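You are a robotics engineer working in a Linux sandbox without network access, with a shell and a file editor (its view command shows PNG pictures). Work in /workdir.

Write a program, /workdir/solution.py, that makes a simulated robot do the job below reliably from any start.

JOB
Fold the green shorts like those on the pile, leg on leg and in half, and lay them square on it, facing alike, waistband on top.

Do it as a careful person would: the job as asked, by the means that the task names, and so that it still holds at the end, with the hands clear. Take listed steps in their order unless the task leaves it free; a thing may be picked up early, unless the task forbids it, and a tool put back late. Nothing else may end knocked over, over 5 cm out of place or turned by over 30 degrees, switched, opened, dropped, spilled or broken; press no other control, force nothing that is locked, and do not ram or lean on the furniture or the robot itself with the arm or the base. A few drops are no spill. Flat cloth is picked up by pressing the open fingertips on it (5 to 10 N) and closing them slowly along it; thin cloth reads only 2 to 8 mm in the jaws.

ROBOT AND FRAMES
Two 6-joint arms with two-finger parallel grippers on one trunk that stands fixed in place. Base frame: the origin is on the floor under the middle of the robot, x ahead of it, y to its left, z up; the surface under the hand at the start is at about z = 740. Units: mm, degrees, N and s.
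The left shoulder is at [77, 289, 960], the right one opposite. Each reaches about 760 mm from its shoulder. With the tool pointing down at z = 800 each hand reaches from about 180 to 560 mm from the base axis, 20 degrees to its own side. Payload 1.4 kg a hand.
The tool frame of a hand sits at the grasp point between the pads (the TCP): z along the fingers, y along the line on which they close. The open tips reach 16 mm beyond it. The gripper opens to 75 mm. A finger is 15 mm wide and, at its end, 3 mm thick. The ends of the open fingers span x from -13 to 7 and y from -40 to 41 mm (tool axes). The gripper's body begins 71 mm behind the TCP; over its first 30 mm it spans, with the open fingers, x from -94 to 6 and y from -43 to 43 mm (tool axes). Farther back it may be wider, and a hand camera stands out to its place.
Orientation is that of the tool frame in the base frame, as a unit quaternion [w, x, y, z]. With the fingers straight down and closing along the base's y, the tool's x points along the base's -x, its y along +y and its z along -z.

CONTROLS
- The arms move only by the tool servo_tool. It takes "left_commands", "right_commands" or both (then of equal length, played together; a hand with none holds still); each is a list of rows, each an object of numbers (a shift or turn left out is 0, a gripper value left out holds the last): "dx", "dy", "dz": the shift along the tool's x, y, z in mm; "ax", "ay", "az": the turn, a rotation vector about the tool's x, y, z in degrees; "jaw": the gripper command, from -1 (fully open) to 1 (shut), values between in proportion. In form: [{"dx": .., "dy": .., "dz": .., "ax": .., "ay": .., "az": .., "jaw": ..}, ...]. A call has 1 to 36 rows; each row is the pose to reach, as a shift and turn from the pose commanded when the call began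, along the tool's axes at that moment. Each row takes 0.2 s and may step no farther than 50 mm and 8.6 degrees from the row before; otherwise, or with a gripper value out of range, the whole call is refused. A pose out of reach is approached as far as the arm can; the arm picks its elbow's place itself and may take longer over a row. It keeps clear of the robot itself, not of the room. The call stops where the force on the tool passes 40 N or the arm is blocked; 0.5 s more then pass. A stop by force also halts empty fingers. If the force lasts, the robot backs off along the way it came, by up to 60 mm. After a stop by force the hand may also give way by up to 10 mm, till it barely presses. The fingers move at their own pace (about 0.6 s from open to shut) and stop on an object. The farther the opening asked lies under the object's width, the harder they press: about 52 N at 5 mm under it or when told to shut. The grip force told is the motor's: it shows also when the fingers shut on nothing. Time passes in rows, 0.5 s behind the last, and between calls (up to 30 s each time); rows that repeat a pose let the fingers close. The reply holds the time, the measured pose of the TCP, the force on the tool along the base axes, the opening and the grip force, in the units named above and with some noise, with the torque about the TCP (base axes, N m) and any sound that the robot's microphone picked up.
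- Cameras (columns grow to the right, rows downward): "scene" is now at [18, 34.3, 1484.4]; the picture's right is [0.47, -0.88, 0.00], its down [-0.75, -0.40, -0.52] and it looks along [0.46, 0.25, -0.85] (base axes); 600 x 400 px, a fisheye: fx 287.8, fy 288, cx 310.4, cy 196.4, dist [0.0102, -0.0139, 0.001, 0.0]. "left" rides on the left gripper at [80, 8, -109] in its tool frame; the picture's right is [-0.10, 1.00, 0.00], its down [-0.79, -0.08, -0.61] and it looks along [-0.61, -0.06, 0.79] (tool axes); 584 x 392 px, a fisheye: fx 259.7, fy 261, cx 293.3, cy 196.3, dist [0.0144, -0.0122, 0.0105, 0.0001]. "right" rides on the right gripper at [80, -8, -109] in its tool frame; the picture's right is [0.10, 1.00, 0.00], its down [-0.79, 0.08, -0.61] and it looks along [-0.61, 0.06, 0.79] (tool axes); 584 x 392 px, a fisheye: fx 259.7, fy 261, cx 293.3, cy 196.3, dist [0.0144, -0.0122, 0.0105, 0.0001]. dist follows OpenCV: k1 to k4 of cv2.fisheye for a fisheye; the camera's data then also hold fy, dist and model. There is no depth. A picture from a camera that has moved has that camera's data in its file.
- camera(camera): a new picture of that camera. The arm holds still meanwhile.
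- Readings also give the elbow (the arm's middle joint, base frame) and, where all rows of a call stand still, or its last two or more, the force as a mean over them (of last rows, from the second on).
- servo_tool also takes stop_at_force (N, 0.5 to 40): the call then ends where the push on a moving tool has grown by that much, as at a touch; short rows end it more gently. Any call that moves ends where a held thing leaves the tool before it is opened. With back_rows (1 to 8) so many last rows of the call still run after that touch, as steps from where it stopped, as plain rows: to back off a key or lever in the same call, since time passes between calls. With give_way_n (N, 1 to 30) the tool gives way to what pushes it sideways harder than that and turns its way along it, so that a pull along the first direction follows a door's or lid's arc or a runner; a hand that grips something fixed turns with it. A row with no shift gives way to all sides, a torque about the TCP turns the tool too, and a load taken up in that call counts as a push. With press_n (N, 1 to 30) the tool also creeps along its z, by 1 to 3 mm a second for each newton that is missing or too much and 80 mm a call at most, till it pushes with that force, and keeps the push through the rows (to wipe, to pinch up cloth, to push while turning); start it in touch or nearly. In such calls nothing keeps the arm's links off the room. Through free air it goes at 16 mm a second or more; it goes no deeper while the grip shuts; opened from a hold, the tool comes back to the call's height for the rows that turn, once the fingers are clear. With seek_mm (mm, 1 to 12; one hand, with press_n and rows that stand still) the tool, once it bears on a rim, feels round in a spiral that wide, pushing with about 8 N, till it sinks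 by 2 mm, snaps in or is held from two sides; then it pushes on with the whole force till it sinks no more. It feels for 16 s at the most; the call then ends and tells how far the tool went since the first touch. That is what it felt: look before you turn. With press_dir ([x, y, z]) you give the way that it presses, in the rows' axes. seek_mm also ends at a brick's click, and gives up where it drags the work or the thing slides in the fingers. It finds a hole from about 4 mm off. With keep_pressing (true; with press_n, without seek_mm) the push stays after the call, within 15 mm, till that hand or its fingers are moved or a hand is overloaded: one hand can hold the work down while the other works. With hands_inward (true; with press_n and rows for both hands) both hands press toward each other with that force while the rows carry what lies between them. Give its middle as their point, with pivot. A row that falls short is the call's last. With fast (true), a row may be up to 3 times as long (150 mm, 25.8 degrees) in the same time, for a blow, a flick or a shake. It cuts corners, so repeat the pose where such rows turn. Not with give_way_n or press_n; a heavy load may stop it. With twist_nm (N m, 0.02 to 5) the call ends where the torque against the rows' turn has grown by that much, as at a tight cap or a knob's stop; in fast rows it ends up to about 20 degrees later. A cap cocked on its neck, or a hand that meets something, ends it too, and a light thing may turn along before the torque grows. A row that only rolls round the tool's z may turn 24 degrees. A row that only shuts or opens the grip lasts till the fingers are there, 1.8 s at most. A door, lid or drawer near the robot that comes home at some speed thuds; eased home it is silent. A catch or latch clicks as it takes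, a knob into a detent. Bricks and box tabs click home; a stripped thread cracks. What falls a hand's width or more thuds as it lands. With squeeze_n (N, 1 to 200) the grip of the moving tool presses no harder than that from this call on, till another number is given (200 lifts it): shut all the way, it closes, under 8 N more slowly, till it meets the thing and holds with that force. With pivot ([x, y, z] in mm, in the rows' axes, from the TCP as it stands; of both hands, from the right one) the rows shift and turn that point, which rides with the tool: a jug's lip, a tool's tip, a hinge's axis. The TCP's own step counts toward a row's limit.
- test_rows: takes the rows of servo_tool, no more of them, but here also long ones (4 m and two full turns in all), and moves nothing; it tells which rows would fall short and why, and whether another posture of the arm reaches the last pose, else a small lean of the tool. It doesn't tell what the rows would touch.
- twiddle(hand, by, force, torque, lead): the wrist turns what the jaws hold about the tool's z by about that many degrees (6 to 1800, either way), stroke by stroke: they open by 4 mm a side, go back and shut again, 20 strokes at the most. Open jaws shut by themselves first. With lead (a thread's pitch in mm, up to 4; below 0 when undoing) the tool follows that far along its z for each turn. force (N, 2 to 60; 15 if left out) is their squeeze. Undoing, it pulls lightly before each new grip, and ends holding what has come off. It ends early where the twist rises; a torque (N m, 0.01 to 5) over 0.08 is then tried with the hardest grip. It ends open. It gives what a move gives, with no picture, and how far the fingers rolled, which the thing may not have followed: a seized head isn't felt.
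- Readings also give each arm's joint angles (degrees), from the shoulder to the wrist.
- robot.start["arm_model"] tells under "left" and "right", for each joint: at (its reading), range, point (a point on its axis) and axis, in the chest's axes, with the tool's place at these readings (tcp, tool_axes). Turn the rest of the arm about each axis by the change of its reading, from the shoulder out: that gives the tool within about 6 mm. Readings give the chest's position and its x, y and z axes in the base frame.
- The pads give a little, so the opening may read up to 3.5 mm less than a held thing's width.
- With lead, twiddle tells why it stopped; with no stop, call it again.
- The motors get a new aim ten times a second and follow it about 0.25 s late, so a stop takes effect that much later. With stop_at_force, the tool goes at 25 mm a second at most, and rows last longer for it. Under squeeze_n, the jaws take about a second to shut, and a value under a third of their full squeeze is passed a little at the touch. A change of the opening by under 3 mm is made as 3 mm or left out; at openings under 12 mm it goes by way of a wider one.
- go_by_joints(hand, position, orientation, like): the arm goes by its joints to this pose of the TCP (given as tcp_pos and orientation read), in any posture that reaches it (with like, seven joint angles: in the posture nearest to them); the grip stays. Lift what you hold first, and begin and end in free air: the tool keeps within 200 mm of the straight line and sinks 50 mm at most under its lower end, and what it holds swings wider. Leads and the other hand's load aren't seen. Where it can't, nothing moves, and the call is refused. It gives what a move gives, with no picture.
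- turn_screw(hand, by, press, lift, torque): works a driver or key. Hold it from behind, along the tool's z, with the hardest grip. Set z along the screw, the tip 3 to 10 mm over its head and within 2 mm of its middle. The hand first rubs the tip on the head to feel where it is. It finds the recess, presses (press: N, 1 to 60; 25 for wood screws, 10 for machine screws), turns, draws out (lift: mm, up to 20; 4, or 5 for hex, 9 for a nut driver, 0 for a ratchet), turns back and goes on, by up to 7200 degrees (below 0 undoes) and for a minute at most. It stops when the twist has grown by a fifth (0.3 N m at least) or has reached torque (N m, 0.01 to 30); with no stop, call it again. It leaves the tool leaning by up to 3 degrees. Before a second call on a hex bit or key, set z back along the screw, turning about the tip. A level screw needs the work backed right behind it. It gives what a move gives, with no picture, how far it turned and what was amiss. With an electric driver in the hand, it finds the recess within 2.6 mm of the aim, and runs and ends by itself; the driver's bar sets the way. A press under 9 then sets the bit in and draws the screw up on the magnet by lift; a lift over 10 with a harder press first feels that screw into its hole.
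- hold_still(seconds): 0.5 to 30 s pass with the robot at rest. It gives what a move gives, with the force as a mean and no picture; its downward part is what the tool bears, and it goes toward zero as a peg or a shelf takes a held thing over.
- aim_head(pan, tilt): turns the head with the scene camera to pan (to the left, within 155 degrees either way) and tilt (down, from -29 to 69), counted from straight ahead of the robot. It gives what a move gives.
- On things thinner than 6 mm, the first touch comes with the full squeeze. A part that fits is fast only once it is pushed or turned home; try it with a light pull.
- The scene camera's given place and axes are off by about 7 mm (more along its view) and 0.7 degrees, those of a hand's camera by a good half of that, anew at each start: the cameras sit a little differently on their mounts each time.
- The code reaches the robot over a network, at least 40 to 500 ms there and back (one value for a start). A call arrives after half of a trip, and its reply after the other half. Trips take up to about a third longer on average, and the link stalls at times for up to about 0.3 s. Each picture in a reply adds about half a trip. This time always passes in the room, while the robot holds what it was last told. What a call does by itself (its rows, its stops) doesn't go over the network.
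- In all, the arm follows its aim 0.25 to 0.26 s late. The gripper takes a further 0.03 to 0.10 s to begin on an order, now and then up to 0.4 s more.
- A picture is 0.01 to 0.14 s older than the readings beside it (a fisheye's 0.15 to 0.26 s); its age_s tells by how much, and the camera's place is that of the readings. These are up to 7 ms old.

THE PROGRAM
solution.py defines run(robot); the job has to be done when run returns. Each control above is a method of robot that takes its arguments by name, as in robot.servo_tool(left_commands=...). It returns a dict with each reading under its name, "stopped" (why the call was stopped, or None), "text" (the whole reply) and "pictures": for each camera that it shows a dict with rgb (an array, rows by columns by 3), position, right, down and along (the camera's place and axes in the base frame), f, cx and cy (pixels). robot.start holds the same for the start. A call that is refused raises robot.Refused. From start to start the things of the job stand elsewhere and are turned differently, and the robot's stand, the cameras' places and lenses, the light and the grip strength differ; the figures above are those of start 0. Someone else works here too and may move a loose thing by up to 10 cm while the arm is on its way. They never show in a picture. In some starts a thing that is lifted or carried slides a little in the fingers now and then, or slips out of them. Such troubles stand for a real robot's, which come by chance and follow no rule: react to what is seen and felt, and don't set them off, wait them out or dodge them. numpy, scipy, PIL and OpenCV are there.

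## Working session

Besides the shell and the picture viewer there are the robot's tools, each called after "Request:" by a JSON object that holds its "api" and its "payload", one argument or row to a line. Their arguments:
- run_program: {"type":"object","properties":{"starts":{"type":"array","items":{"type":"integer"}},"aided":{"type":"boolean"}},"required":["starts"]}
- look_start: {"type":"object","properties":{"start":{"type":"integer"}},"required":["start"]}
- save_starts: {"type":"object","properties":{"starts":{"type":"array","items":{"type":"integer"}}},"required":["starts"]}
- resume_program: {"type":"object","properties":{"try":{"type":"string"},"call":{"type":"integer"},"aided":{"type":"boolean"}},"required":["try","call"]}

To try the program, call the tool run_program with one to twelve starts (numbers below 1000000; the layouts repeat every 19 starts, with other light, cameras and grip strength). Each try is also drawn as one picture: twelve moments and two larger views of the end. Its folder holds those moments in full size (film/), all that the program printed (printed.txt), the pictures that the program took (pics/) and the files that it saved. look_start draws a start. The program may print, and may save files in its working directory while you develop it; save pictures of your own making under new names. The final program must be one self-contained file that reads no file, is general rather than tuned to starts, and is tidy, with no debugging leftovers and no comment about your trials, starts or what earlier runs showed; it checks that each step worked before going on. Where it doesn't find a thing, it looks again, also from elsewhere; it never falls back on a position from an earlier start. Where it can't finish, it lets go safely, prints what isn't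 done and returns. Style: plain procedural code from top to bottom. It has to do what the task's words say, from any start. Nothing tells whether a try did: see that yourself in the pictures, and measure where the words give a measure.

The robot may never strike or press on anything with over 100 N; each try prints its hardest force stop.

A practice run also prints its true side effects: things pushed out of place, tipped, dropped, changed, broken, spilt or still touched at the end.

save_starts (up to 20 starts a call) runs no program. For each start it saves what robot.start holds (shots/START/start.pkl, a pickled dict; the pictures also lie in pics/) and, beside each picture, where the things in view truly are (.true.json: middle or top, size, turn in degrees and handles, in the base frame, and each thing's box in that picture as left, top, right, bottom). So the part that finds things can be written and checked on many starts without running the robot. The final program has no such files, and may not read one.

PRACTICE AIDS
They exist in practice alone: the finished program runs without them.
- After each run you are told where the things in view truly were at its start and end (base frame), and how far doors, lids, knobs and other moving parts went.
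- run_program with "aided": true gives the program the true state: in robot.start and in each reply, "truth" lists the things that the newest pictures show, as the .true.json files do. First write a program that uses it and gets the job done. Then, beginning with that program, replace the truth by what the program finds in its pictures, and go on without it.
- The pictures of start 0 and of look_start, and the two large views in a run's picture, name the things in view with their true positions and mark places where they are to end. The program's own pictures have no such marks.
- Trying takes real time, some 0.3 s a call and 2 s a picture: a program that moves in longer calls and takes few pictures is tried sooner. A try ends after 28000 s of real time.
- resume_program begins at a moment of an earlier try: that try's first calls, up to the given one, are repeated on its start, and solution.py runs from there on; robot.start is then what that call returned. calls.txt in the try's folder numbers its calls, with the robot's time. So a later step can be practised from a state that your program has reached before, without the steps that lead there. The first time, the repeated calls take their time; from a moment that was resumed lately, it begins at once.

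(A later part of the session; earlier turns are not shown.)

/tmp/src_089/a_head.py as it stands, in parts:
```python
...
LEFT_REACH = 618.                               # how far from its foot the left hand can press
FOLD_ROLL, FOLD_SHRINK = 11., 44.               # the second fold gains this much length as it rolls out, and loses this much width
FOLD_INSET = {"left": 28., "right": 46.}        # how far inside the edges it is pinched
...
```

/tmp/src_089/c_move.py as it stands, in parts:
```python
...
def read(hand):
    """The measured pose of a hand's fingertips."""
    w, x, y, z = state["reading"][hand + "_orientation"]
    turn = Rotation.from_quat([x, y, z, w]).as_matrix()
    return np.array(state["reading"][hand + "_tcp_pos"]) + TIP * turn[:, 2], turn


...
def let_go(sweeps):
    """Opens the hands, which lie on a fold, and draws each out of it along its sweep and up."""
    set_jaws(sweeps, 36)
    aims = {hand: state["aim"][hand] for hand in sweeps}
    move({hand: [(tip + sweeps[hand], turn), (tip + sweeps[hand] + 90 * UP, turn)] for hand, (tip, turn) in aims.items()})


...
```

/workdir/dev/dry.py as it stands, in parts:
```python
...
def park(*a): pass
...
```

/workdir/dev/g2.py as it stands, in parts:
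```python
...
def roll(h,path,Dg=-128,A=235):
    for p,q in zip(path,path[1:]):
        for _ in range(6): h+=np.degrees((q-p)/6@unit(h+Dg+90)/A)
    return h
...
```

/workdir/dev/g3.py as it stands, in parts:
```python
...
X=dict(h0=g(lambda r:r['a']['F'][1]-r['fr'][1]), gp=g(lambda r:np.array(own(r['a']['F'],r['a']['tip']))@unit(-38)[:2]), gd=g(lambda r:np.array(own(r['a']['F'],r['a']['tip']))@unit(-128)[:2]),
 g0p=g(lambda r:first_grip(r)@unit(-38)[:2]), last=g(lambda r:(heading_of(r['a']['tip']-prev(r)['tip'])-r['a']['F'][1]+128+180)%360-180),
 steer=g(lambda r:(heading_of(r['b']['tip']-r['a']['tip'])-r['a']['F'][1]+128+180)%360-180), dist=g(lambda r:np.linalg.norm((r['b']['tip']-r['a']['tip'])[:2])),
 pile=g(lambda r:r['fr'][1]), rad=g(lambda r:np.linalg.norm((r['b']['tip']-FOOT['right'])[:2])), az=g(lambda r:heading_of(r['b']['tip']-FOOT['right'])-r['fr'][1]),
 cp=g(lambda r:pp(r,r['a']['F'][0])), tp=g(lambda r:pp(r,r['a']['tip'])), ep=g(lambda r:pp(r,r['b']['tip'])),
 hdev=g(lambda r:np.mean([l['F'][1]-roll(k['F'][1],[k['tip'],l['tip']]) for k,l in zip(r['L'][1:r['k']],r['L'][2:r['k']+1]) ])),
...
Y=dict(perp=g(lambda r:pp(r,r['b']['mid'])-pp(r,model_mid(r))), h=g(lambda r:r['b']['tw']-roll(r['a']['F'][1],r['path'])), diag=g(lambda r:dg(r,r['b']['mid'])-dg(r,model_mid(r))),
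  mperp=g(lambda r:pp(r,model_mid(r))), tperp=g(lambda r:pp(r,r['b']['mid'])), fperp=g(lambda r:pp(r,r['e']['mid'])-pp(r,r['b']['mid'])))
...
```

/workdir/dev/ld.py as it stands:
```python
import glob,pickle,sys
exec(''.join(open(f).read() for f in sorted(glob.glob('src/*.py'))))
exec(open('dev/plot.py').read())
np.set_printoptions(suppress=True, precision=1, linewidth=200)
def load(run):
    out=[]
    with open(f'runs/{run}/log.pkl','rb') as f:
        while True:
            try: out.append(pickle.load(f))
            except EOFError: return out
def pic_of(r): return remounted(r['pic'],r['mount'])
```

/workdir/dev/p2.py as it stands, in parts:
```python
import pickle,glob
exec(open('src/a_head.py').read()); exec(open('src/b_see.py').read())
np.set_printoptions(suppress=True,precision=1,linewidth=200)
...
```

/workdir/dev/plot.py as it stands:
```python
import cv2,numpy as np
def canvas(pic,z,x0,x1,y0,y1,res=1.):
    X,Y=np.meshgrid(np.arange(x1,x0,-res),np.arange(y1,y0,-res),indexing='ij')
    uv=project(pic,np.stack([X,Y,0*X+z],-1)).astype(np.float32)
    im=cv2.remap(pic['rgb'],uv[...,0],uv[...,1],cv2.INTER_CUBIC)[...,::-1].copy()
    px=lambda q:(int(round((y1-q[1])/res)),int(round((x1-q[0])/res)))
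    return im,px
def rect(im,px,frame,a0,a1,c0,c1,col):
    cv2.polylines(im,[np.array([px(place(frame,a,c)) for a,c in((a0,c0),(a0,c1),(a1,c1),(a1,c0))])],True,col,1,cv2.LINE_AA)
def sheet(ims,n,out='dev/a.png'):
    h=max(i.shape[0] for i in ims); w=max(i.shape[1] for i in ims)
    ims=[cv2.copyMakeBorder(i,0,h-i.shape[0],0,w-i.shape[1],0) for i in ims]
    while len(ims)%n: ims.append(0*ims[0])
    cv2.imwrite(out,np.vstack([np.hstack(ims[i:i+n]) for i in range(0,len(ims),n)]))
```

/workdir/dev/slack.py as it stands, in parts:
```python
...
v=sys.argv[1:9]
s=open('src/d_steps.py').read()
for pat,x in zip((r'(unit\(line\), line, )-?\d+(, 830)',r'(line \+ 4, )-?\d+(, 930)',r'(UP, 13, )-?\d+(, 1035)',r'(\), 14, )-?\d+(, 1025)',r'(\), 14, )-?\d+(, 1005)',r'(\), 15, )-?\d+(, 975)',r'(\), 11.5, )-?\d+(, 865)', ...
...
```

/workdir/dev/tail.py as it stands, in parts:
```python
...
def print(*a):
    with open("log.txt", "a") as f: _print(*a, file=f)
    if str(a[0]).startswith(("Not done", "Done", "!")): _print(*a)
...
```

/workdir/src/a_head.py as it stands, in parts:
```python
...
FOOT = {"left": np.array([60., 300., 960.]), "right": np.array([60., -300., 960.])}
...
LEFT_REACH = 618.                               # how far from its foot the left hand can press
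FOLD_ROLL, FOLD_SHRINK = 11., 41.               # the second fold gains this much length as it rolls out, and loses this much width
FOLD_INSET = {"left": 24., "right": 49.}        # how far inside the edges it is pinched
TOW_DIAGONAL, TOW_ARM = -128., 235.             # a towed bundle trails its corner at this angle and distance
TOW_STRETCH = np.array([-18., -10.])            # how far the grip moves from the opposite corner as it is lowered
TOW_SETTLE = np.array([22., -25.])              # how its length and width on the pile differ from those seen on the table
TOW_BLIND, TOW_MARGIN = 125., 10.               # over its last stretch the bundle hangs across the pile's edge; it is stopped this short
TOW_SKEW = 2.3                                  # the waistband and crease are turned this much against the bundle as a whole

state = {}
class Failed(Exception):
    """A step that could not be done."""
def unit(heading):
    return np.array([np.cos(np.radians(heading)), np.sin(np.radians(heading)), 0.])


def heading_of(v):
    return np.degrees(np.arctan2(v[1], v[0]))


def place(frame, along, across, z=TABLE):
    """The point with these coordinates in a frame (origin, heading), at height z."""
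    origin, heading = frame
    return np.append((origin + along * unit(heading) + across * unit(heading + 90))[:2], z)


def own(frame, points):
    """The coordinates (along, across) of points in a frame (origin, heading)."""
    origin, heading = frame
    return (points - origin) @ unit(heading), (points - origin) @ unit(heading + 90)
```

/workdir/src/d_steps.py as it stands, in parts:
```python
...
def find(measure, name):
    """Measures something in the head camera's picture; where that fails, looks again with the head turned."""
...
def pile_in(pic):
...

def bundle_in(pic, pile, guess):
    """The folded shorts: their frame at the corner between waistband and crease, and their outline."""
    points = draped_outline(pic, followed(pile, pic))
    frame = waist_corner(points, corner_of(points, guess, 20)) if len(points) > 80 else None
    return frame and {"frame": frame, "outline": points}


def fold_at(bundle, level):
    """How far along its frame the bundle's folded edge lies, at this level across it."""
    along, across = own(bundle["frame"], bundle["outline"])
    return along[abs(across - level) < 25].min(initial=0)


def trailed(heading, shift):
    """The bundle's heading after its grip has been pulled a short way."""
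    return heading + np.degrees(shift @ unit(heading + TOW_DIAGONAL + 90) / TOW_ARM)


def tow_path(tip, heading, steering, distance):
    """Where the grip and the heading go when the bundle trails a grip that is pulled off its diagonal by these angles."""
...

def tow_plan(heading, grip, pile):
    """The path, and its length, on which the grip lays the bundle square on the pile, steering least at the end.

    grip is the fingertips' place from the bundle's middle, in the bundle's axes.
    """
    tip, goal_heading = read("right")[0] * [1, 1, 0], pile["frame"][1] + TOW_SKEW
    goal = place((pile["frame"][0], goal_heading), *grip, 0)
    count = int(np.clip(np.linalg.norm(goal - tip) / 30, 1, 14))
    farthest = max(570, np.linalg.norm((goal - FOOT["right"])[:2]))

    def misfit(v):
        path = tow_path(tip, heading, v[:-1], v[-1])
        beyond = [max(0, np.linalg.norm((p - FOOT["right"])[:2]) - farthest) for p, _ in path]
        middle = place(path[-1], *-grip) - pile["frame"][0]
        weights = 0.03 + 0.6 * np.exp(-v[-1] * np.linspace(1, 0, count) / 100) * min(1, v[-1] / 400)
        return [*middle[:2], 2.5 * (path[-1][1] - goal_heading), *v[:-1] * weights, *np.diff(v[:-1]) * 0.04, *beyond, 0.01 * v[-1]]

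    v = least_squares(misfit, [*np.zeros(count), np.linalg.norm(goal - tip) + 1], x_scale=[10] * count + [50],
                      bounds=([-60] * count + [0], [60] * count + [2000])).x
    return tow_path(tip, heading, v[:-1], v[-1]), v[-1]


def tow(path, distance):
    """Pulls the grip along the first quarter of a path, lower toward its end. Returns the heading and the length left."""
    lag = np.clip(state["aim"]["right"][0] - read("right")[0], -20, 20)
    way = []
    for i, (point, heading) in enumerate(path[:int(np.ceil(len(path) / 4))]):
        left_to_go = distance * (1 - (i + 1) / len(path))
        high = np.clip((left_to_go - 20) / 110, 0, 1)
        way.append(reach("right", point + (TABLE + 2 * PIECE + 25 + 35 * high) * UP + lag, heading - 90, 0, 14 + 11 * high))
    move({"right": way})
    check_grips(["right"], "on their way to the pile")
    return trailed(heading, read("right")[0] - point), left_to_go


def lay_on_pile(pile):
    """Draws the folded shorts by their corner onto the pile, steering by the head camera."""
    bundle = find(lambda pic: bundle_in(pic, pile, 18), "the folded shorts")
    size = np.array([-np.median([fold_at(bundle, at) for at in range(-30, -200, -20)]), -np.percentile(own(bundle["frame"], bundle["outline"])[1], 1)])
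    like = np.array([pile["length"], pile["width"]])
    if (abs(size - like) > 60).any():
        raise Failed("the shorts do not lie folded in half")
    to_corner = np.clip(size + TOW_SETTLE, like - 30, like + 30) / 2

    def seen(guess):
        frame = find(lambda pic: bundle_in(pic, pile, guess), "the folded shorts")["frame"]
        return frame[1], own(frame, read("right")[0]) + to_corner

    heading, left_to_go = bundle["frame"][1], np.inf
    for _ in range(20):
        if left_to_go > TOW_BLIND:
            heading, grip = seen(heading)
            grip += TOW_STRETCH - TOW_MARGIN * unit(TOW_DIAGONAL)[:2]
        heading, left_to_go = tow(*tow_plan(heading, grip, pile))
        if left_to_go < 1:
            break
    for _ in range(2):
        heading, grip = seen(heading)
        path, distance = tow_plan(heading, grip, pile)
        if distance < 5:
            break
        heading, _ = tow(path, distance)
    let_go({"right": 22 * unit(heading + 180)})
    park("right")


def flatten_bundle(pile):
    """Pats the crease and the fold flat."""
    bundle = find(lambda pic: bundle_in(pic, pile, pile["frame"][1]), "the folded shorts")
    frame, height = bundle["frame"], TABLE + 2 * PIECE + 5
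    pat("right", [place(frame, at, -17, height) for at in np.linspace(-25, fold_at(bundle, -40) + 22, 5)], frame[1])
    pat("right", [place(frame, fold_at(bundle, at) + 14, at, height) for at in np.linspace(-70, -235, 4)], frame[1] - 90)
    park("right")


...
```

View /workdir/dev/a.png

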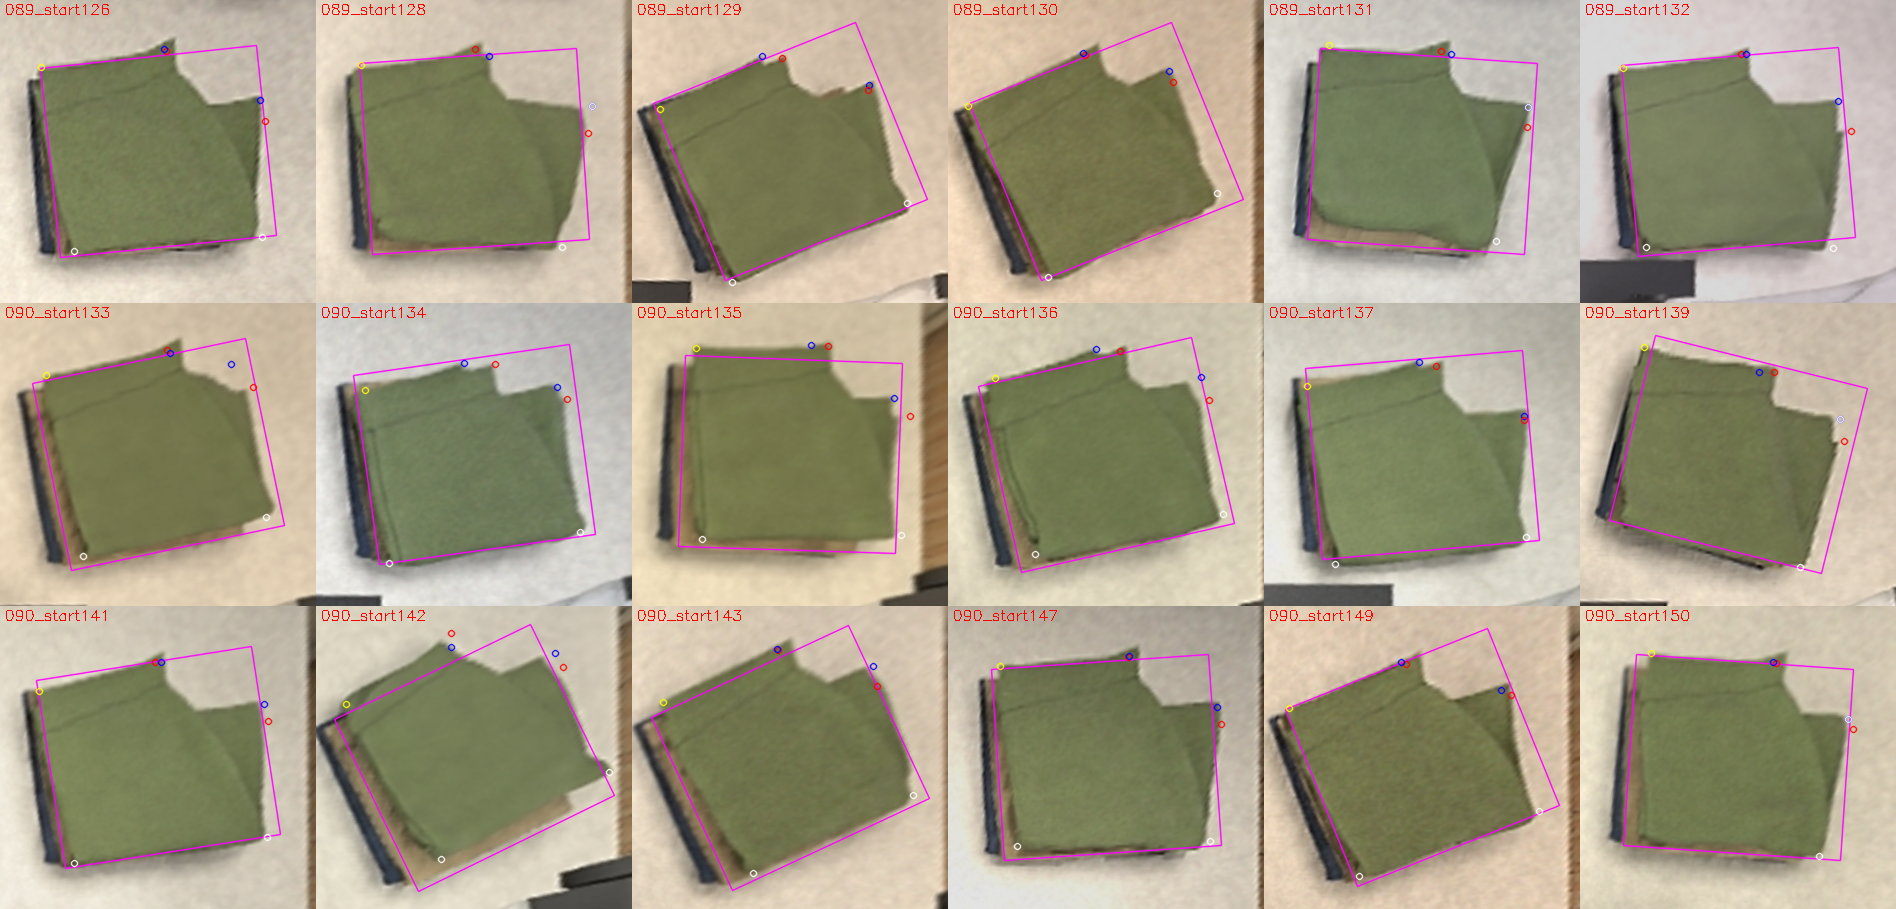

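```bash
cd /workdir; cat > dev/g5.py <<'E'
import sys; sys.argv.append('x')
exec(open('dev/g3.py').read().split("if __name__")[0])
def feats(r,k):
    a,p=r['L'][k],r['L'][k-1]
    return (heading_of(a['tip']-p['tip'])-a['F'][1]+128+180)%360-180, a['F'][1]-roll(p['F'][1],[p['tip'],a['tip']]), np.linalg.norm((a['tip']-p['tip'])[:2])
for a,b,c in ((0,0,0),(-.125,.8,0),(-.125,1,0),(-.11,.9,0),(-.11,.9,-.08),(-.125,.6,0)):
    d=a*X['last']+b*X['hlast']+c*X['gp']
    print(a,b,c,'mean',d.mean().round(2),'sd',d.std().round(2),'perp',(Y['perp']+3*d).std().round(2),'h',(Y['h']-d).std().round(2))
for r,y,h in zip(D,Y['perp'],Y['h']):
    F=[feats(r,k) for k in range(2,r['k']+1)]
    print(f"{r['d']:13s} perp {y+16:5.1f} h {h:4.1f} left {np.linalg.norm((r['b']['tip']-r['a']['tip'])[:2]):4.0f}",' | '.join(f'{f[2]:4.0f} {f[0]:4.0f} {f[1]:5.1f} d={-.115*f[0]+.9*f[1]-1.2:5.1f}' for f in F[::-1]))
E
python3 dev/g5.py
```

```text
0 0 0 mean 0.0 sd 0.0 perp 7.44 h 2.35
-0.125 0.8 0 mean 1.54 sd 1.86 perp 4.66 h 2.08
-0.125 1 0 mean 1.23 sd 1.93 perp 4.49 h 2.21
-0.11 0.9 0 mean 1.06 sd 1.71 perp 4.55 h 2.15
-0.11 0.9 -0.08 mean 4.76 sd 1.99 perp 3.96 h 2.22
-0.125 0.6 0 mean 1.84 sd 1.86 perp 5.06 h 2.01
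086_start10   perp   7.1 h -2.6 left  174   67   -8  -1.7 d= -1.8 |   95  -11  -0.2 d= -0.1 |  130    7  -4.9 d= -6.4
086_start13   perp  -0.1 h  0.3 left  175   69  -44  -3.7 d=  0.5 |   93  -42  -6.5 d= -2.2 |  127  -30  -5.3 d= -2.4 |  121    0 -10.1 d=-10.3
086_start3    perp   3.8 h -3.0 left  162   65   -8  -0.5 d= -0.7 |   88  -29   0.4 d=  2.5 |   95  -44  -3.3 d=  0.9 |  133   10  -8.4 d= -9.9
086_start9    perp   2.2 h  1.2 left  144   61   -1  -0.5 d= -1.5 |   92  -11   1.7 d=  1.6 |   91  -10   1.2 d=  1.1 |  143    6  -2.2 d= -3.9
088_start114  perp  -3.1 h  2.4 left  129   64   -8  -1.3 d= -1.5 |   91  -25  -1.2 d=  0.6 |   89  -41  -1.9 d=  1.8 |  127    0  -3.2 d= -4.1
088_start118  perp   8.7 h  0.0 left  140   68  -10  -1.6 d= -1.5 |   91  -35  -2.6 d=  0.6 |  120  -41  -4.3 d= -0.4 |  109    6  -5.3 d= -6.7
088_start119  perp -12.3 h -1.8 left  122   64  -35  -1.1 d=  1.8 |   59  -47  -2.4 d=  2.0 |   96  -45  -3.6 d=  0.8 |  129  -18  -7.6 d= -6.0 |  122   -2  -6.1 d= -6.5
088_start121  perp   3.7 h  1.0 left  132   68  -19   0.2 d=  1.2 |   91  -41  -3.0 d=  0.8 |   90  -45  -3.0 d=  1.3 |  109    3  -4.6 d= -5.8
088_start122  perp  -6.8 h  2.5 left  166   65  -40  -1.9 d=  1.6 |   88  -47  -1.0 d=  3.3 |  123  -39  -2.7 d=  0.9 |  112   16  -3.3 d= -6.0
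088_start125  perp  -1.8 h  0.6 left  161   70  -14   0.6 d=  0.9 |   95  -44   1.6 d=  5.3 |  126  -30  -5.4 d= -2.6 |  152    1  -7.9 d= -8.4
089_start126  perp  -4.0 h  1.6 left  139   71  -51  -2.5 d=  2.4 |  102  -22 -10.4 d= -8.1 |   95  -21  -6.5 d= -4.6 |  105   27  -5.7 d= -9.5
089_start128  perp  -3.3 h  5.9 left  162   68  -47  -3.4 d=  1.1 |  101  -45  -4.7 d= -0.2 |   97  -19 -10.7 d= -8.7 |  120   12  -9.0 d=-10.7
089_start129  perp -13.6 h -0.6 left  172   65  -17   0.8 d=  1.4 |   97  -21   0.7 d=  1.9 |  124   -1  -2.4 d= -3.3
089_start130  perp  -7.8 h -0.4 left  130   67  -12   1.4 d=  1.4 |   62  -24  -0.8 d=  0.8 |   93  -33  -1.0 d=  1.8 |  130    5  -4.6 d= -5.9
089_start131  perp   0.4 h  1.5 left  126   71  -45  -5.3 d= -0.8 |   95  -41  -7.8 d= -3.5 |   89  -20 -13.5 d=-11.1 |  106   19  -8.7 d=-11.2
089_start132  perp  -5.3 h  4.0 left  135   69  -16  -1.7 d= -0.9 |   92  -37  -3.5 d= -0.1 |   93  -43  -5.7 d= -1.4 |  120   -6  -6.7 d= -6.6
090_start133  perp   9.3 h -1.5 left  159   63   -8  -1.3 d= -1.4 |   91  -30  -2.6 d= -0.1 |  128  -44  -2.4 d=  1.7 |  136   10  -6.8 d= -8.5 |  215   30   3.1 d= -1.9
090_start134  perp  -3.2 h  2.7 left  168   67  -17  -1.5 d= -0.5 |   92  -34   0.1 d=  2.8 |  123  -38  -6.3 d= -2.6 |  143   -1  -5.5 d= -6.0 |  230   26   4.9 d=  0.2
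090_start135  perp  10.9 h -2.5 left  145   64   -2  -2.3 d= -3.1 |   64  -41  -2.8 d=  1.0 |   98  -42  -2.9 d=  1.1 |  136  -10  -7.0 d= -6.3 |  147    1  -8.8 d= -9.2 |  254   29   2.3 d= -2.4
090_start136  perp   7.8 h -2.0 left  165   67   -8  -2.1 d= -2.2 |   93  -33  -0.7 d=  1.9 |  122  -43  -3.5 d=  0.6 |  144    7  -7.6 d= -8.9 |  224   31   1.4 d= -3.5
090_start137  perp -12.0 h  2.3 left  173   68  -33   1.4 d=  3.9 |   92  -51   0.5 d=  5.1 |  121  -46   0.5 d=  4.6 |  116    5  -5.5 d= -6.6 |  210   30   5.9 d=  0.6
090_start139  perp  -8.1 h  1.3 left  143   68  -47  -1.9 d=  2.5 |   67  -51  -2.0 d=  2.8 |   93  -37  -3.9 d= -0.6 |  145  -22  -2.1 d= -0.6 |  132  -10  -4.4 d= -4.0 |  257   24   8.2 d=  3.5
090_start141  perp   0.2 h  4.6 left  168   65  -38  -1.3 d=  2.0 |   89  -49  -2.6 d=  2.1 |  128  -32  -6.1 d= -3.0 |  119   18  -6.1 d= -8.7 |  219   32   3.7 d= -1.5
090_start142  perp  18.8 h -3.1 left  157   56   -2  -2.8 d= -3.4 |   93  -15   0.1 d=  0.6 |   94  -16  -0.2 d=  0.5 |  151    3  -1.4 d= -2.9 |  211   16  -1.1 d= -4.0
090_start143  perp   3.9 h -3.0 left  134   68    2   0.4 d= -1.1 |   63  -14  -0.8 d= -0.3 |   91  -17  -2.8 d= -1.7 |  138    8  -7.3 d= -8.7 |  203   27  -3.3 d= -7.3
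090_start147  perp  -3.1 h  1.2 left  174   68  -47  -5.4 d= -0.7 |   95  -45  -5.4 d= -0.9 |  132  -18 -11.5 d= -9.5 |  101   32  -4.1 d= -8.6 |  227   33   2.4 d= -2.7
090_start149  perp   1.5 h -0.9 left  137   68    4   1.2 d= -0.6 |   62  -23  -1.4 d=  0.1 |   95  -28  -3.2 d= -0.9 |  127    7  -7.7 d= -8.9 |  193   32  -2.0 d= -6.7
090_start150  perp   3.0 h -0.0 left  128   66  -46  -4.5 d=  0.1 |   90  -44  -7.2 d= -2.6 |   98  -27 -13.7 d=-10.4 |  115   25  -5.5 d= -9.0 |  231   29   5.2 d=  0.2
```

```bash
cd /workdir; for r in 090_start142 086_start9; do sed -n '/===== lay_on_pile/,/===== flatten_bundle/p' runs/$r/log.txt | cut -c1-260 | grep -v "TRUTH folded" | tail -42; echo; done
```

```text
        TRUTH green shorts {'centre': [439, -358, 761], 'top_z': 859, 'own_corners': [[608, -439, 748], [587, -482, 742], [594, -294, 762], [578, -283, 744]], 'neck': [457, -157, 757]}
      bundle_in {'frame': [[451.2, -153.1, 0.0], 45.5]}
      plan from [45.5, [-113.1, -98.4], {'frame': [[405.4, -723.8, 0.0], 26.5], 'length': 273.6, 'width': 300.5}] dist 380 end [[354.0, -864.5, 0.0], 29.0]
 132 servo t=271.1 [40s] R [ 422 -587  832] [-53   0  25] F=[-2  4 -2] M=0.06 w=6.5 g=39  
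 133 look#24 scene
        TRUTH green shorts {'centre': [436, -440, 761], 'top_z': 855, 'own_corners': [[590, -546, 748], [568, -576, 742], [598, -399, 762], [584, -386, 744]], 'neck': [482, -243, 757]}
        TRUTH radio volume knob {'centre': [729, -846, 796]}
        TRUTH radio {'centre': [787, -802, 836], 'yaw': -98}
        TRUTH radio tuning knob {'centre': [722, -892, 796]}
      bundle_in {'frame': [[476.7, -238.7, 0.0], 37.2]}
      plan from [37.2, [-120.7, -102.8], {'frame': [[405.4, -723.8, 0.0], 26.5], 'length': 273.6, 'width': 300.5}] dist 295 end [[349.2, -872.0, 0.0], 28.7]
 134 servo t=273.9 [35s] R [ 385 -672  831] [-59   6  25] F=[-1  2 -1] M=0.02 w=6.5 g=39  
 135 look#25 scene
        TRUTH green shorts {'centre': [423, -517, 766], 'top_z': 853, 'own_corners': [[556, -636, 746], [539, -651, 747], [587, -499, 760], [574, -485, 743]], 'neck': [493, -329, 758]}
      bundle_in {'frame': [[487.7, -323.7, 0.0], 29.6]}
      plan from [29.6, [-127.9, -110.3], {'frame': [[405.4, -723.8, 0.0], 26.5], 'length': 273.6, 'width': 300.5}] dist 213 end [[346.4, -882.0, 0.0], 28.7]
 136 servo t=276.3 [38s] R [ 371 -726  833] [-64  12  25] F=[-1  4 -1] M=-0.00 w=6.5 g=39  
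 137 look#26 scene
        TRUTH green shorts {'centre': [416, -571, 773], 'top_z': 854, 'own_corners': [[554, -691, 777], [538, -705, 772], [578, -567, 753], [563, -550, 741]], 'neck': [497, -390, 757]}
      bundle_in {'frame': [[490.6, -385.6, 0.0], 25.5]}
      plan from [25.5, [-121.5, -113.4], {'frame': [[405.4, -723.8, 0.0], 26.5], 'length': 273.6, 'width': 300.5}] dist 156 end [[353.2, -881.5, 0.0], 28.5]
 138 servo t=278.7 [38s] R [ 368 -784  817] [-63  24  23] F=[1 2 1] M=-0.03 w=6.5 g=39  
      plan from [27.8, [-121.5, -113.4], {'frame': [[405.4, -723.8, 0.0], 26.5], 'length': 273.6, 'width': 300.5}] dist 99 end [[353.6, -881.6, 0.0], 28.5]
 139 servo t=280.0 [17s] R [ 363 -815  813] [-62  29  21] F=[-2  7  0] M=-0.10 w=6.8 g=39  
      plan from [27.8, [-121.5, -113.4], {'frame': [[405.4, -723.8, 0.0], 26.5], 'length': 273.6, 'width': 300.5}] dist 67 end [[353.7, -881.6, 0.0], 28.5]
 140 servo t=281.3 [16s] R [ 363 -846  809] [-64  35  17] F=[-2  8  2] M=-0.19 w=6.8 g=40  
      plan from [29.4, [-121.5, -113.4], {'frame': [[405.4, -723.8, 0.0], 26.5], 'length': 273.6, 'width': 300.5}] dist 37 end [[354.1, -881.6, 0.0], 28.5]
 141 servo t=282.6 [22s] R [ 364 -883  810] [-63  44  19] F=[-2  8  4] M=-0.15 w=6.8 g=40  
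 142 look#27 scene
        TRUTH green shorts {'centre': [416, -717, 782], 'top_z': 827, 'own_corners': [[556, -836, 772], [535, -851, 762], [583, -705, 774], [566, -688, 756]], 'neck': [493, -532, 786]}
      bundle_in {'frame': [[487.9, -522.4, 0.0], 27.4]}
      plan from [27.4, [-130.9, -119.4], {'frame': [[405.4, -723.8, 0.0], 26.5], 'length': 273.6, 'width': 300.5}] dist 11 end [[354.6, -890.0, 0.0], 25.5]
 143 servo t=284.3 [17s] R [ 363 -891  808] [-65  45  21] F=[0 5 7] M=-0.21 w=6.8 g=41  
 144 look#28 scene
        TRUTH green shorts {'centre': [416, -723, 782], 'top_z': 825, 'own_corners': [[556, -842, 770], [535, -857, 760], [584, -711, 775], [567, -694, 757]], 'neck': [493, -538, 788]}
      bundle_in {'frame': [[487.5, -527.4, 0.0], 27.9]}
      plan from [27.9, [-134.2, -118.9], {'frame': [[405.4, -723.8, 0.0], 26.5], 'length': 273.6, 'width': 300.5}] dist 10 end [[354.3, -893.9, 0.0], 25.8]
 145 servo t=286.0 [12s] R [ 363 -894  809] [-67  45  21] F=[0 6 6] M=-0.17 w=6.8 g=41  
 146 servo t=287.3 [17s] R [ 343 -911  797] [-67  46  16] F=[0 2 3] M=-0.11 w=36.0 g=0  
 147 servo t=289.1 [17s] R [ 318 -920  863] [-67  50  15] F=[0 2 0] M=-0.02 w=36.0 g=0  
 148 servo t=291.9 [3s] R [  94 -593  999] [-75   0   0] F=[ 0 -3  1] M=0.00 w=74.9 g=0  
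===== flatten_bundle after call 148

        TRUTH green shorts {'centre': [411, -374, 762], 'top_z': 867, 'own_corners': [[547, -492, 748], [516, -542, 744], [569, -310, 772], [562, -319, 742]], 'neck': [459, -170, 744]}
      bundle_in {'frame': [[448.1, -159.0, 0.0], 38.9]}
      plan from [38.9, [-271.6, -236.5], {'frame': [[404.0, -722.1, 0.0], 26.5], 'length': 271.9, 'width': 300.4}] dist 367 end [[331.6, -865.6, 0.0], 28.9]
 122 servo t=228.0 [30s] R [ 373 -593  837] [-57   1  23] F=[-2  4 -1] M=0.02 w=5.9 g=36  
 123 look#24 scene
        TRUTH green shorts {'centre': [406, -457, 764], 'top_z': 867, 'own_corners': [[536, -578, 755], [510, -601, 755], [568, -402, 771], [560, -413, 742]], 'neck': [467, -257, 744]}
        TRUTH radio volume knob {'centre': [729, -846, 796]}
      bundle_in {'frame': [[455.6, -245.4, 0.0], 35.7]}
      plan from [35.7, [-281.7, -236.1], {'frame': [[404.0, -722.1, 0.0], 26.5], 'length': 271.9, 'width': 300.4}] dist 283 end [[322.5, -870.1, 0.0], 28.8]
 124 servo t=230.4 [19s] R [ 348 -681  838] [-60   3  23] F=[-3  6 -2] M=0.03 w=5.9 g=36  
 125 look#25 scene
        TRUTH green shorts {'centre': [390, -536, 771], 'top_z': 866, 'own_corners': [[522, -651, 784], [498, -673, 773], [556, -490, 769], [543, -503, 741]], 'neck': [459, -342, 744]}
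        TRUTH radio tuning knob {'centre': [722, -892, 796]}
      bundle_in {'frame': [[448.2, -328.8, 0.0], 33.0]}
      plan from [33.0, [-287.9, -242.6], {'frame': [[404.0, -722.1, 0.0], 26.5], 'length': 271.9, 'width': 300.4}] dist 200 end [[320.5, -878.9, 0.0], 29.3]
 126 servo t=232.4 [18s] R [ 340 -742  837] [-58  17  24] F=[ 1 -2 -1] M=0.00 w=5.9 g=36  
 127 look#26 scene
        TRUTH green shorts {'centre': [383, -593, 775], 'top_z': 866, 'own_corners': [[516, -710, 783], [490, -737, 774], [550, -551, 764], [532, -563, 741]], 'neck': [454, -400, 744]}
        TRUTH radio {'centre': [787, -802, 836], 'yaw': -98}
      bundle_in {'frame': [[444.0, -387.0, 0.0], 31.9]}
      plan from [31.9, [-287.9, -247.8], {'frame': [[404.0, -722.1, 0.0], 26.5], 'length': 271.9, 'width': 300.4}] dist 144 end [[322.8, -883.6, 0.0], 29.6]
 128 servo t=233.8 [12s] R [ 345 -773  834] [-57  24  22] F=[ 0  4 -1] M=0.00 w=5.9 g=36  
      plan from [33.5, [-287.9, -247.8], {'frame': [[404.0, -722.1, 0.0], 26.5], 'length': 271.9, 'width': 300.4}] dist 113 end [[322.7, -883.6, 0.0], 29.5]
 129 servo t=235.0 [10s] R [ 343 -808  827] [-59  29  20] F=[-2  5 -1] M=0.00 w=5.9 g=36  
      plan from [33.1, [-287.9, -247.8], {'frame': [[404.0, -722.1, 0.0], 26.5], 'length': 271.9, 'width': 300.4}] dist 78 end [[322.6, -883.6, 0.0], 29.4]
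 130 servo t=236.2 [11s] R [ 335 -847  816] [-60  34  12] F=[-1  7  0] M=-0.11 w=5.9 g=35  
      plan from [31.7, [-287.9, -247.8], {'frame': [[404.0, -722.1, 0.0], 26.5], 'length': 271.9, 'width': 300.4}] dist 38 end [[322.3, -883.6, 0.0], 29.3]
 131 servo t=237.3 [10s] R [ 326 -885  816] [-61  42  12] F=[-1  4  0] M=-0.11 w=5.9 g=36  
 132 look#27 scene
        TRUTH green shorts {'centre': [378, -730, 784], 'top_z': 841, 'own_corners': [[509, -851, 783], [483, -879, 772], [546, -687, 799], [536, -689, 773]], 'neck': [448, -534, 776]}
      bundle_in {'frame': [[442.8, -518.7, 0.0], 31.6]}
      plan from [31.6, [-291.6, -251.0], {'frame': [[404.0, -722.1, 0.0], 26.5], 'length': 271.9, 'width': 300.4}] dist 7 end [[319.8, -888.8, 0.0], 30.2]
 133 servo t=238.5 [12s] R [ 323 -888  813] [-61  42  13] F=[0 5 1] M=-0.14 w=6.3 g=37  
 134 look#28 scene
        TRUTH green shorts {'centre': [377, -733, 783], 'top_z': 839, 'own_corners': [[506, -854, 782], [481, -882, 772], [545, -691, 798], [535, -693, 773]], 'neck': [448, -537, 776]}
      bundle_in {'frame': [[442.3, -521.1, 0.0], 31.6]}
      plan from [31.6, [-294.2, -249.7], {'frame': [[404.0, -722.1, 0.0], 26.5], 'length': 271.9, 'width': 300.4}] dist 5 end [[318.2, -890.2, 0.0], 30.6]
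 135 servo t=239.7 [17s] R [ 318 -893  816] [-62  43  12] F=[ 2 -1  0] M=-0.04 w=5.9 g=36  
 136 servo t=240.7 [16s] R [ 310 -900  817] [-62  44  11] F=[0 1 0] M=-0.05 w=36.0 g=0  
 137 servo t=242.2 [13s] R [ 287 -914  887] [-61  48  10] F=[ 0  0 -2] M=0.04 w=36.0 g=0  
 138 servo t=244.8 [4s] R [  88 -586 1019] [-75   3  -1] F=[ 0 -2  1] M=-0.02 w=74.9 g=0  
===== flatten_bundle after call 138
```

```bash
cd /workdir; cp -r src /tmp/src_090; python3 - <<'E'
import re
p='src/a_head.py'; s=open(p).read()
s=s.replace("FOLD_ROLL, FOLD_SHRINK = 11., 41.","FOLD_ROLL, FOLD_SHRINK = 11., 44.")
s=s.replace("TOW_SETTLE = np.array([22., -25.])","TOW_SETTLE = np.array([12., -17.])")
s=s.replace("TOW_SKEW = 2.3 ","TOW_SWERVE = np.array([-0.115, 0.9, -1.2])      # its extra turn there: per degree of steering and of unforeseen turn before, and besides\nTOW_SKEW = 2.3 ")
open(p,'w').write(s)
p='src/d_steps.py'; s=open(p).read()
a=s.index("def tow_plan("); b=s.index("def tow(")
s=s[:a]+'''def tow_plan(heading, grip, pile, swerve=0.):
    """The path, and its length, on which the grip lays the bundle square on the pile, steering least at the end.

    grip is the fingertips' place from the bundle's middle, in the bundle's axes; swerve is a turn that it will make by itself.
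    """
    tip, goal_heading = read("right")[0] * [1, 1, 0], pile["frame"][1] + TOW_SKEW
    goal = place((pile["frame"][0], goal_heading), *grip, 0)
    count = int(np.clip(np.linalg.norm(goal - tip) / 30, 1, 14))
    farthest = max(570, np.linalg.norm((goal - FOOT["right"])[:2]))

    def misfit(v):
        path = tow_path(tip, heading, v[:-1], v[-1])
        beyond = [max(0, np.linalg.norm((p - FOOT["right"])[:2]) - farthest) for p, _ in path]
        end = path[-1][0], path[-1][1] + swerve
        middle = place(end, *-grip) - pile["frame"][0]
        weights = 0.03 + 0.6 * np.exp(-v[-1] * np.linspace(1, 0, count) / 100) * min(1, v[-1] / 400)
        return [*middle[:2], 2.5 * (end[1] - goal_heading), *v[:-1] * weights, *np.diff(v[:-1]) * 0.04, *beyond, 0.01 * v[-1]]

    v = least_squares(misfit, [*np.zeros(count), np.linalg.norm(goal - tip) + 1], x_scale=[10] * count + [50],
                      bounds=([-60] * count + [0], [60] * count + [2000])).x
    return tow_path(tip, heading, v[:-1], v[-1]), v[-1]


'''+s[b:]
a=s.index("def lay_on_pile("); b=s.index("def flatten_bundle(")
s=s[:a]+'''def lay_on_pile(pile):
    """Draws the folded shorts by their corner onto the pile, steering by the head camera."""
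    bundle = find_bundle(pile, 18)
    length = -np.median([fold_at(bundle, level) for level in range(-30, -200, -20)])
    width = -np.percentile(own(bundle["frame"], bundle["outline"])[1], 1)
    size, like = np.array([length, width]), np.array([pile["length"], pile["width"]])
    if (abs(size - like) > 60).any():
        raise Failed("the shorts do not lie folded in half")
    to_corner = np.clip(size + TOW_SETTLE, like - 30, like + 30) / 2
    to_come = TOW_STRETCH - TOW_MARGIN * unit(TOW_DIAGONAL)[:2]

    def held(frame):
        return frame[1], own(frame, read("right")[0]) + to_corner

    (heading, grip), swerve = held(bundle["frame"]), 0.
    for _ in range(20):
        start = read("right")[0]
        heading, left_to_go = tow(*tow_plan(heading, grip + to_come, pile, swerve))
        if left_to_go < 1:
            break
        if left_to_go > TOW_BLIND:
            foreseen, (heading, grip) = heading, held(find_bundle(pile, heading)["frame"])
            if left_to_go < TOW_BLIND + 70:
                steering = heading_of(own((start, heading + TOW_DIAGONAL), read("right")[0]))
                swerve = np.clip(TOW_SWERVE @ [steering, heading - foreseen, 1], -4, 4)
    for _ in range(2):
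        path, distance = tow_plan(*held(find_bundle(pile, pile["frame"][1] + TOW_SKEW)["frame"]), pile)
        if distance < 5:
            break
        heading, _ = tow(path, distance)
    let_go({"right": 22 * unit(heading + 180)})
    park("right")


'''+s[b:]
a=s.index("def bundle_in("); b=s.index("def fold_at(")
s=s[:b]+'''def find_bundle(pile, guess):
    return find(lambda pic: bundle_in(pic, pile, guess), "the folded shorts")


'''+s[b:]
s=s.replace('''bundle = find(lambda pic: bundle_in(pic, pile, pile["frame"][1]), "the folded shorts")''','''bundle = find_bundle(pile, pile["frame"][1])''')
open(p,'w').write(s)
E
python3 dev/build.py y4; grep -n "TOW_S" src/a_head.py; cat dev/dry.py | head -60
```

```text
36:TOW_STRETCH = np.array([-18., -10.])            # how far the grip moves from the opposite corner as it is lowered
37:TOW_SETTLE = np.array([12., -17.])              # how its length and width on the pile differ from those seen on the table
39:TOW_SWERVE = np.array([-0.115, 0.9, -1.2])      # its extra turn there: per degree of steering and of unforeseen turn before, and besides
40:TOW_SKEW = 2.3                                  # the waistband and crease are turned this much against the bundle as a whole
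exec(open('dev/ld.py').read())
def eul(R): return (Rotation.from_matrix(R @ DOWN).as_euler("ZYX", degrees=True) * [1, -1, 1]).round()
def move(ways,*a,**k):
    for ps in zip(*ways.values()): print(' | '.join(f'{h[0]} {p[0].round()} {eul(p[1])}' for h,p in zip(ways,ps)))
    for h in ways: state['aim'][h]=ways[h][-1]
    print(); return True
def check_grips(*a): pass
def set_jaws(*a): pass
def park(*a): pass
for P in (dict(left=(625,141,747),right=(257,134,774)),dict(left=(621,34,751),right=(259,-8,779))):
    state['aim']={}
    def read(h): return np.array(P[h],float),None
    lay_leg_on_leg()
```

```bash
cd /workdir; cat > dev/g6.py <<'E'
exec(open('dev/ld.py').read())
A=load('090_start142'); L=[r for r in A if r['cam']=='scene' and r['stage']=='lay_on_pile']
pile=pile_in(pic_of([r for r in A if r['cam']=='scene' and r['stage']=='flatten_crease'][-1]))
it=iter(L[1:]); state['reading']=L[0]['reading']; cur=[L[0]]
def look(c): return pic_of(cur[0])
def tow(path,distance):
    r=next(it,cur[0]); cur[0]=r; state['reading']=r['reading']; k=int(np.ceil(len(path)/4))
    left=distance*(1-k/len(path)); print('tow',round(distance),path[-1][0].round(),round(path[-1][1],1),'left',round(left))
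    return trailed(path[k-1][1],read('right')[0]-path[k-1][0]),left
_p=tow_plan
def tow_plan(*a): print('  plan',np.round(a[0],1),a[1].round(),a[3:]); return _p(*a)
def let_go(x): print('let go',x)
def park(x): pass
lay_on_pile(pile)
E
python3 dev/g6.py
```

```text
  plan 23.4 [-124.  -93.] (0.0,)
tow 740 [ 342. -865.    0.] 28.9 left 529
  plan 23.3 [-124.  -93.] (0.0,)
tow 741 [ 342. -865.    0.] 28.9 left 529
  plan 45.3 [-118.  -97.] (0.0,)
tow 530 [ 349. -865.    0.] 29.0 left 379
  plan 45.3 [-118.  -95.] (0.0,)
tow 382 [ 348. -863.    0.] 28.9 left 286
  plan 37.1 [-126.  -99.] (0.0,)
tow 299 [ 343. -871.    0.] 28.5 left 199
  plan 29.6 [-133. -106.] (0.0,)
tow 215 [ 340. -880.    0.] 28.2 left 154
  plan 25.4 [-126. -110.] (np.float64(-3.684522438800652),)
tow 184 [ 345. -880.    0.] 29.6 left 110
  plan 36.4 [-126. -110.] (np.float64(-3.684522438800652),)
tow 9 [ 356. -888.    0.] 34.5 left 0
  plan 27.7 [-139. -115.] ()
tow 12 [ 352. -895.    0.] 25.2 left 0
  plan 27.7 [-139. -115.] ()
tow 12 [ 352. -895.    0.] 25.2 left 0
let go {'right': array([-19.5, -10.2,   0. ])}
```

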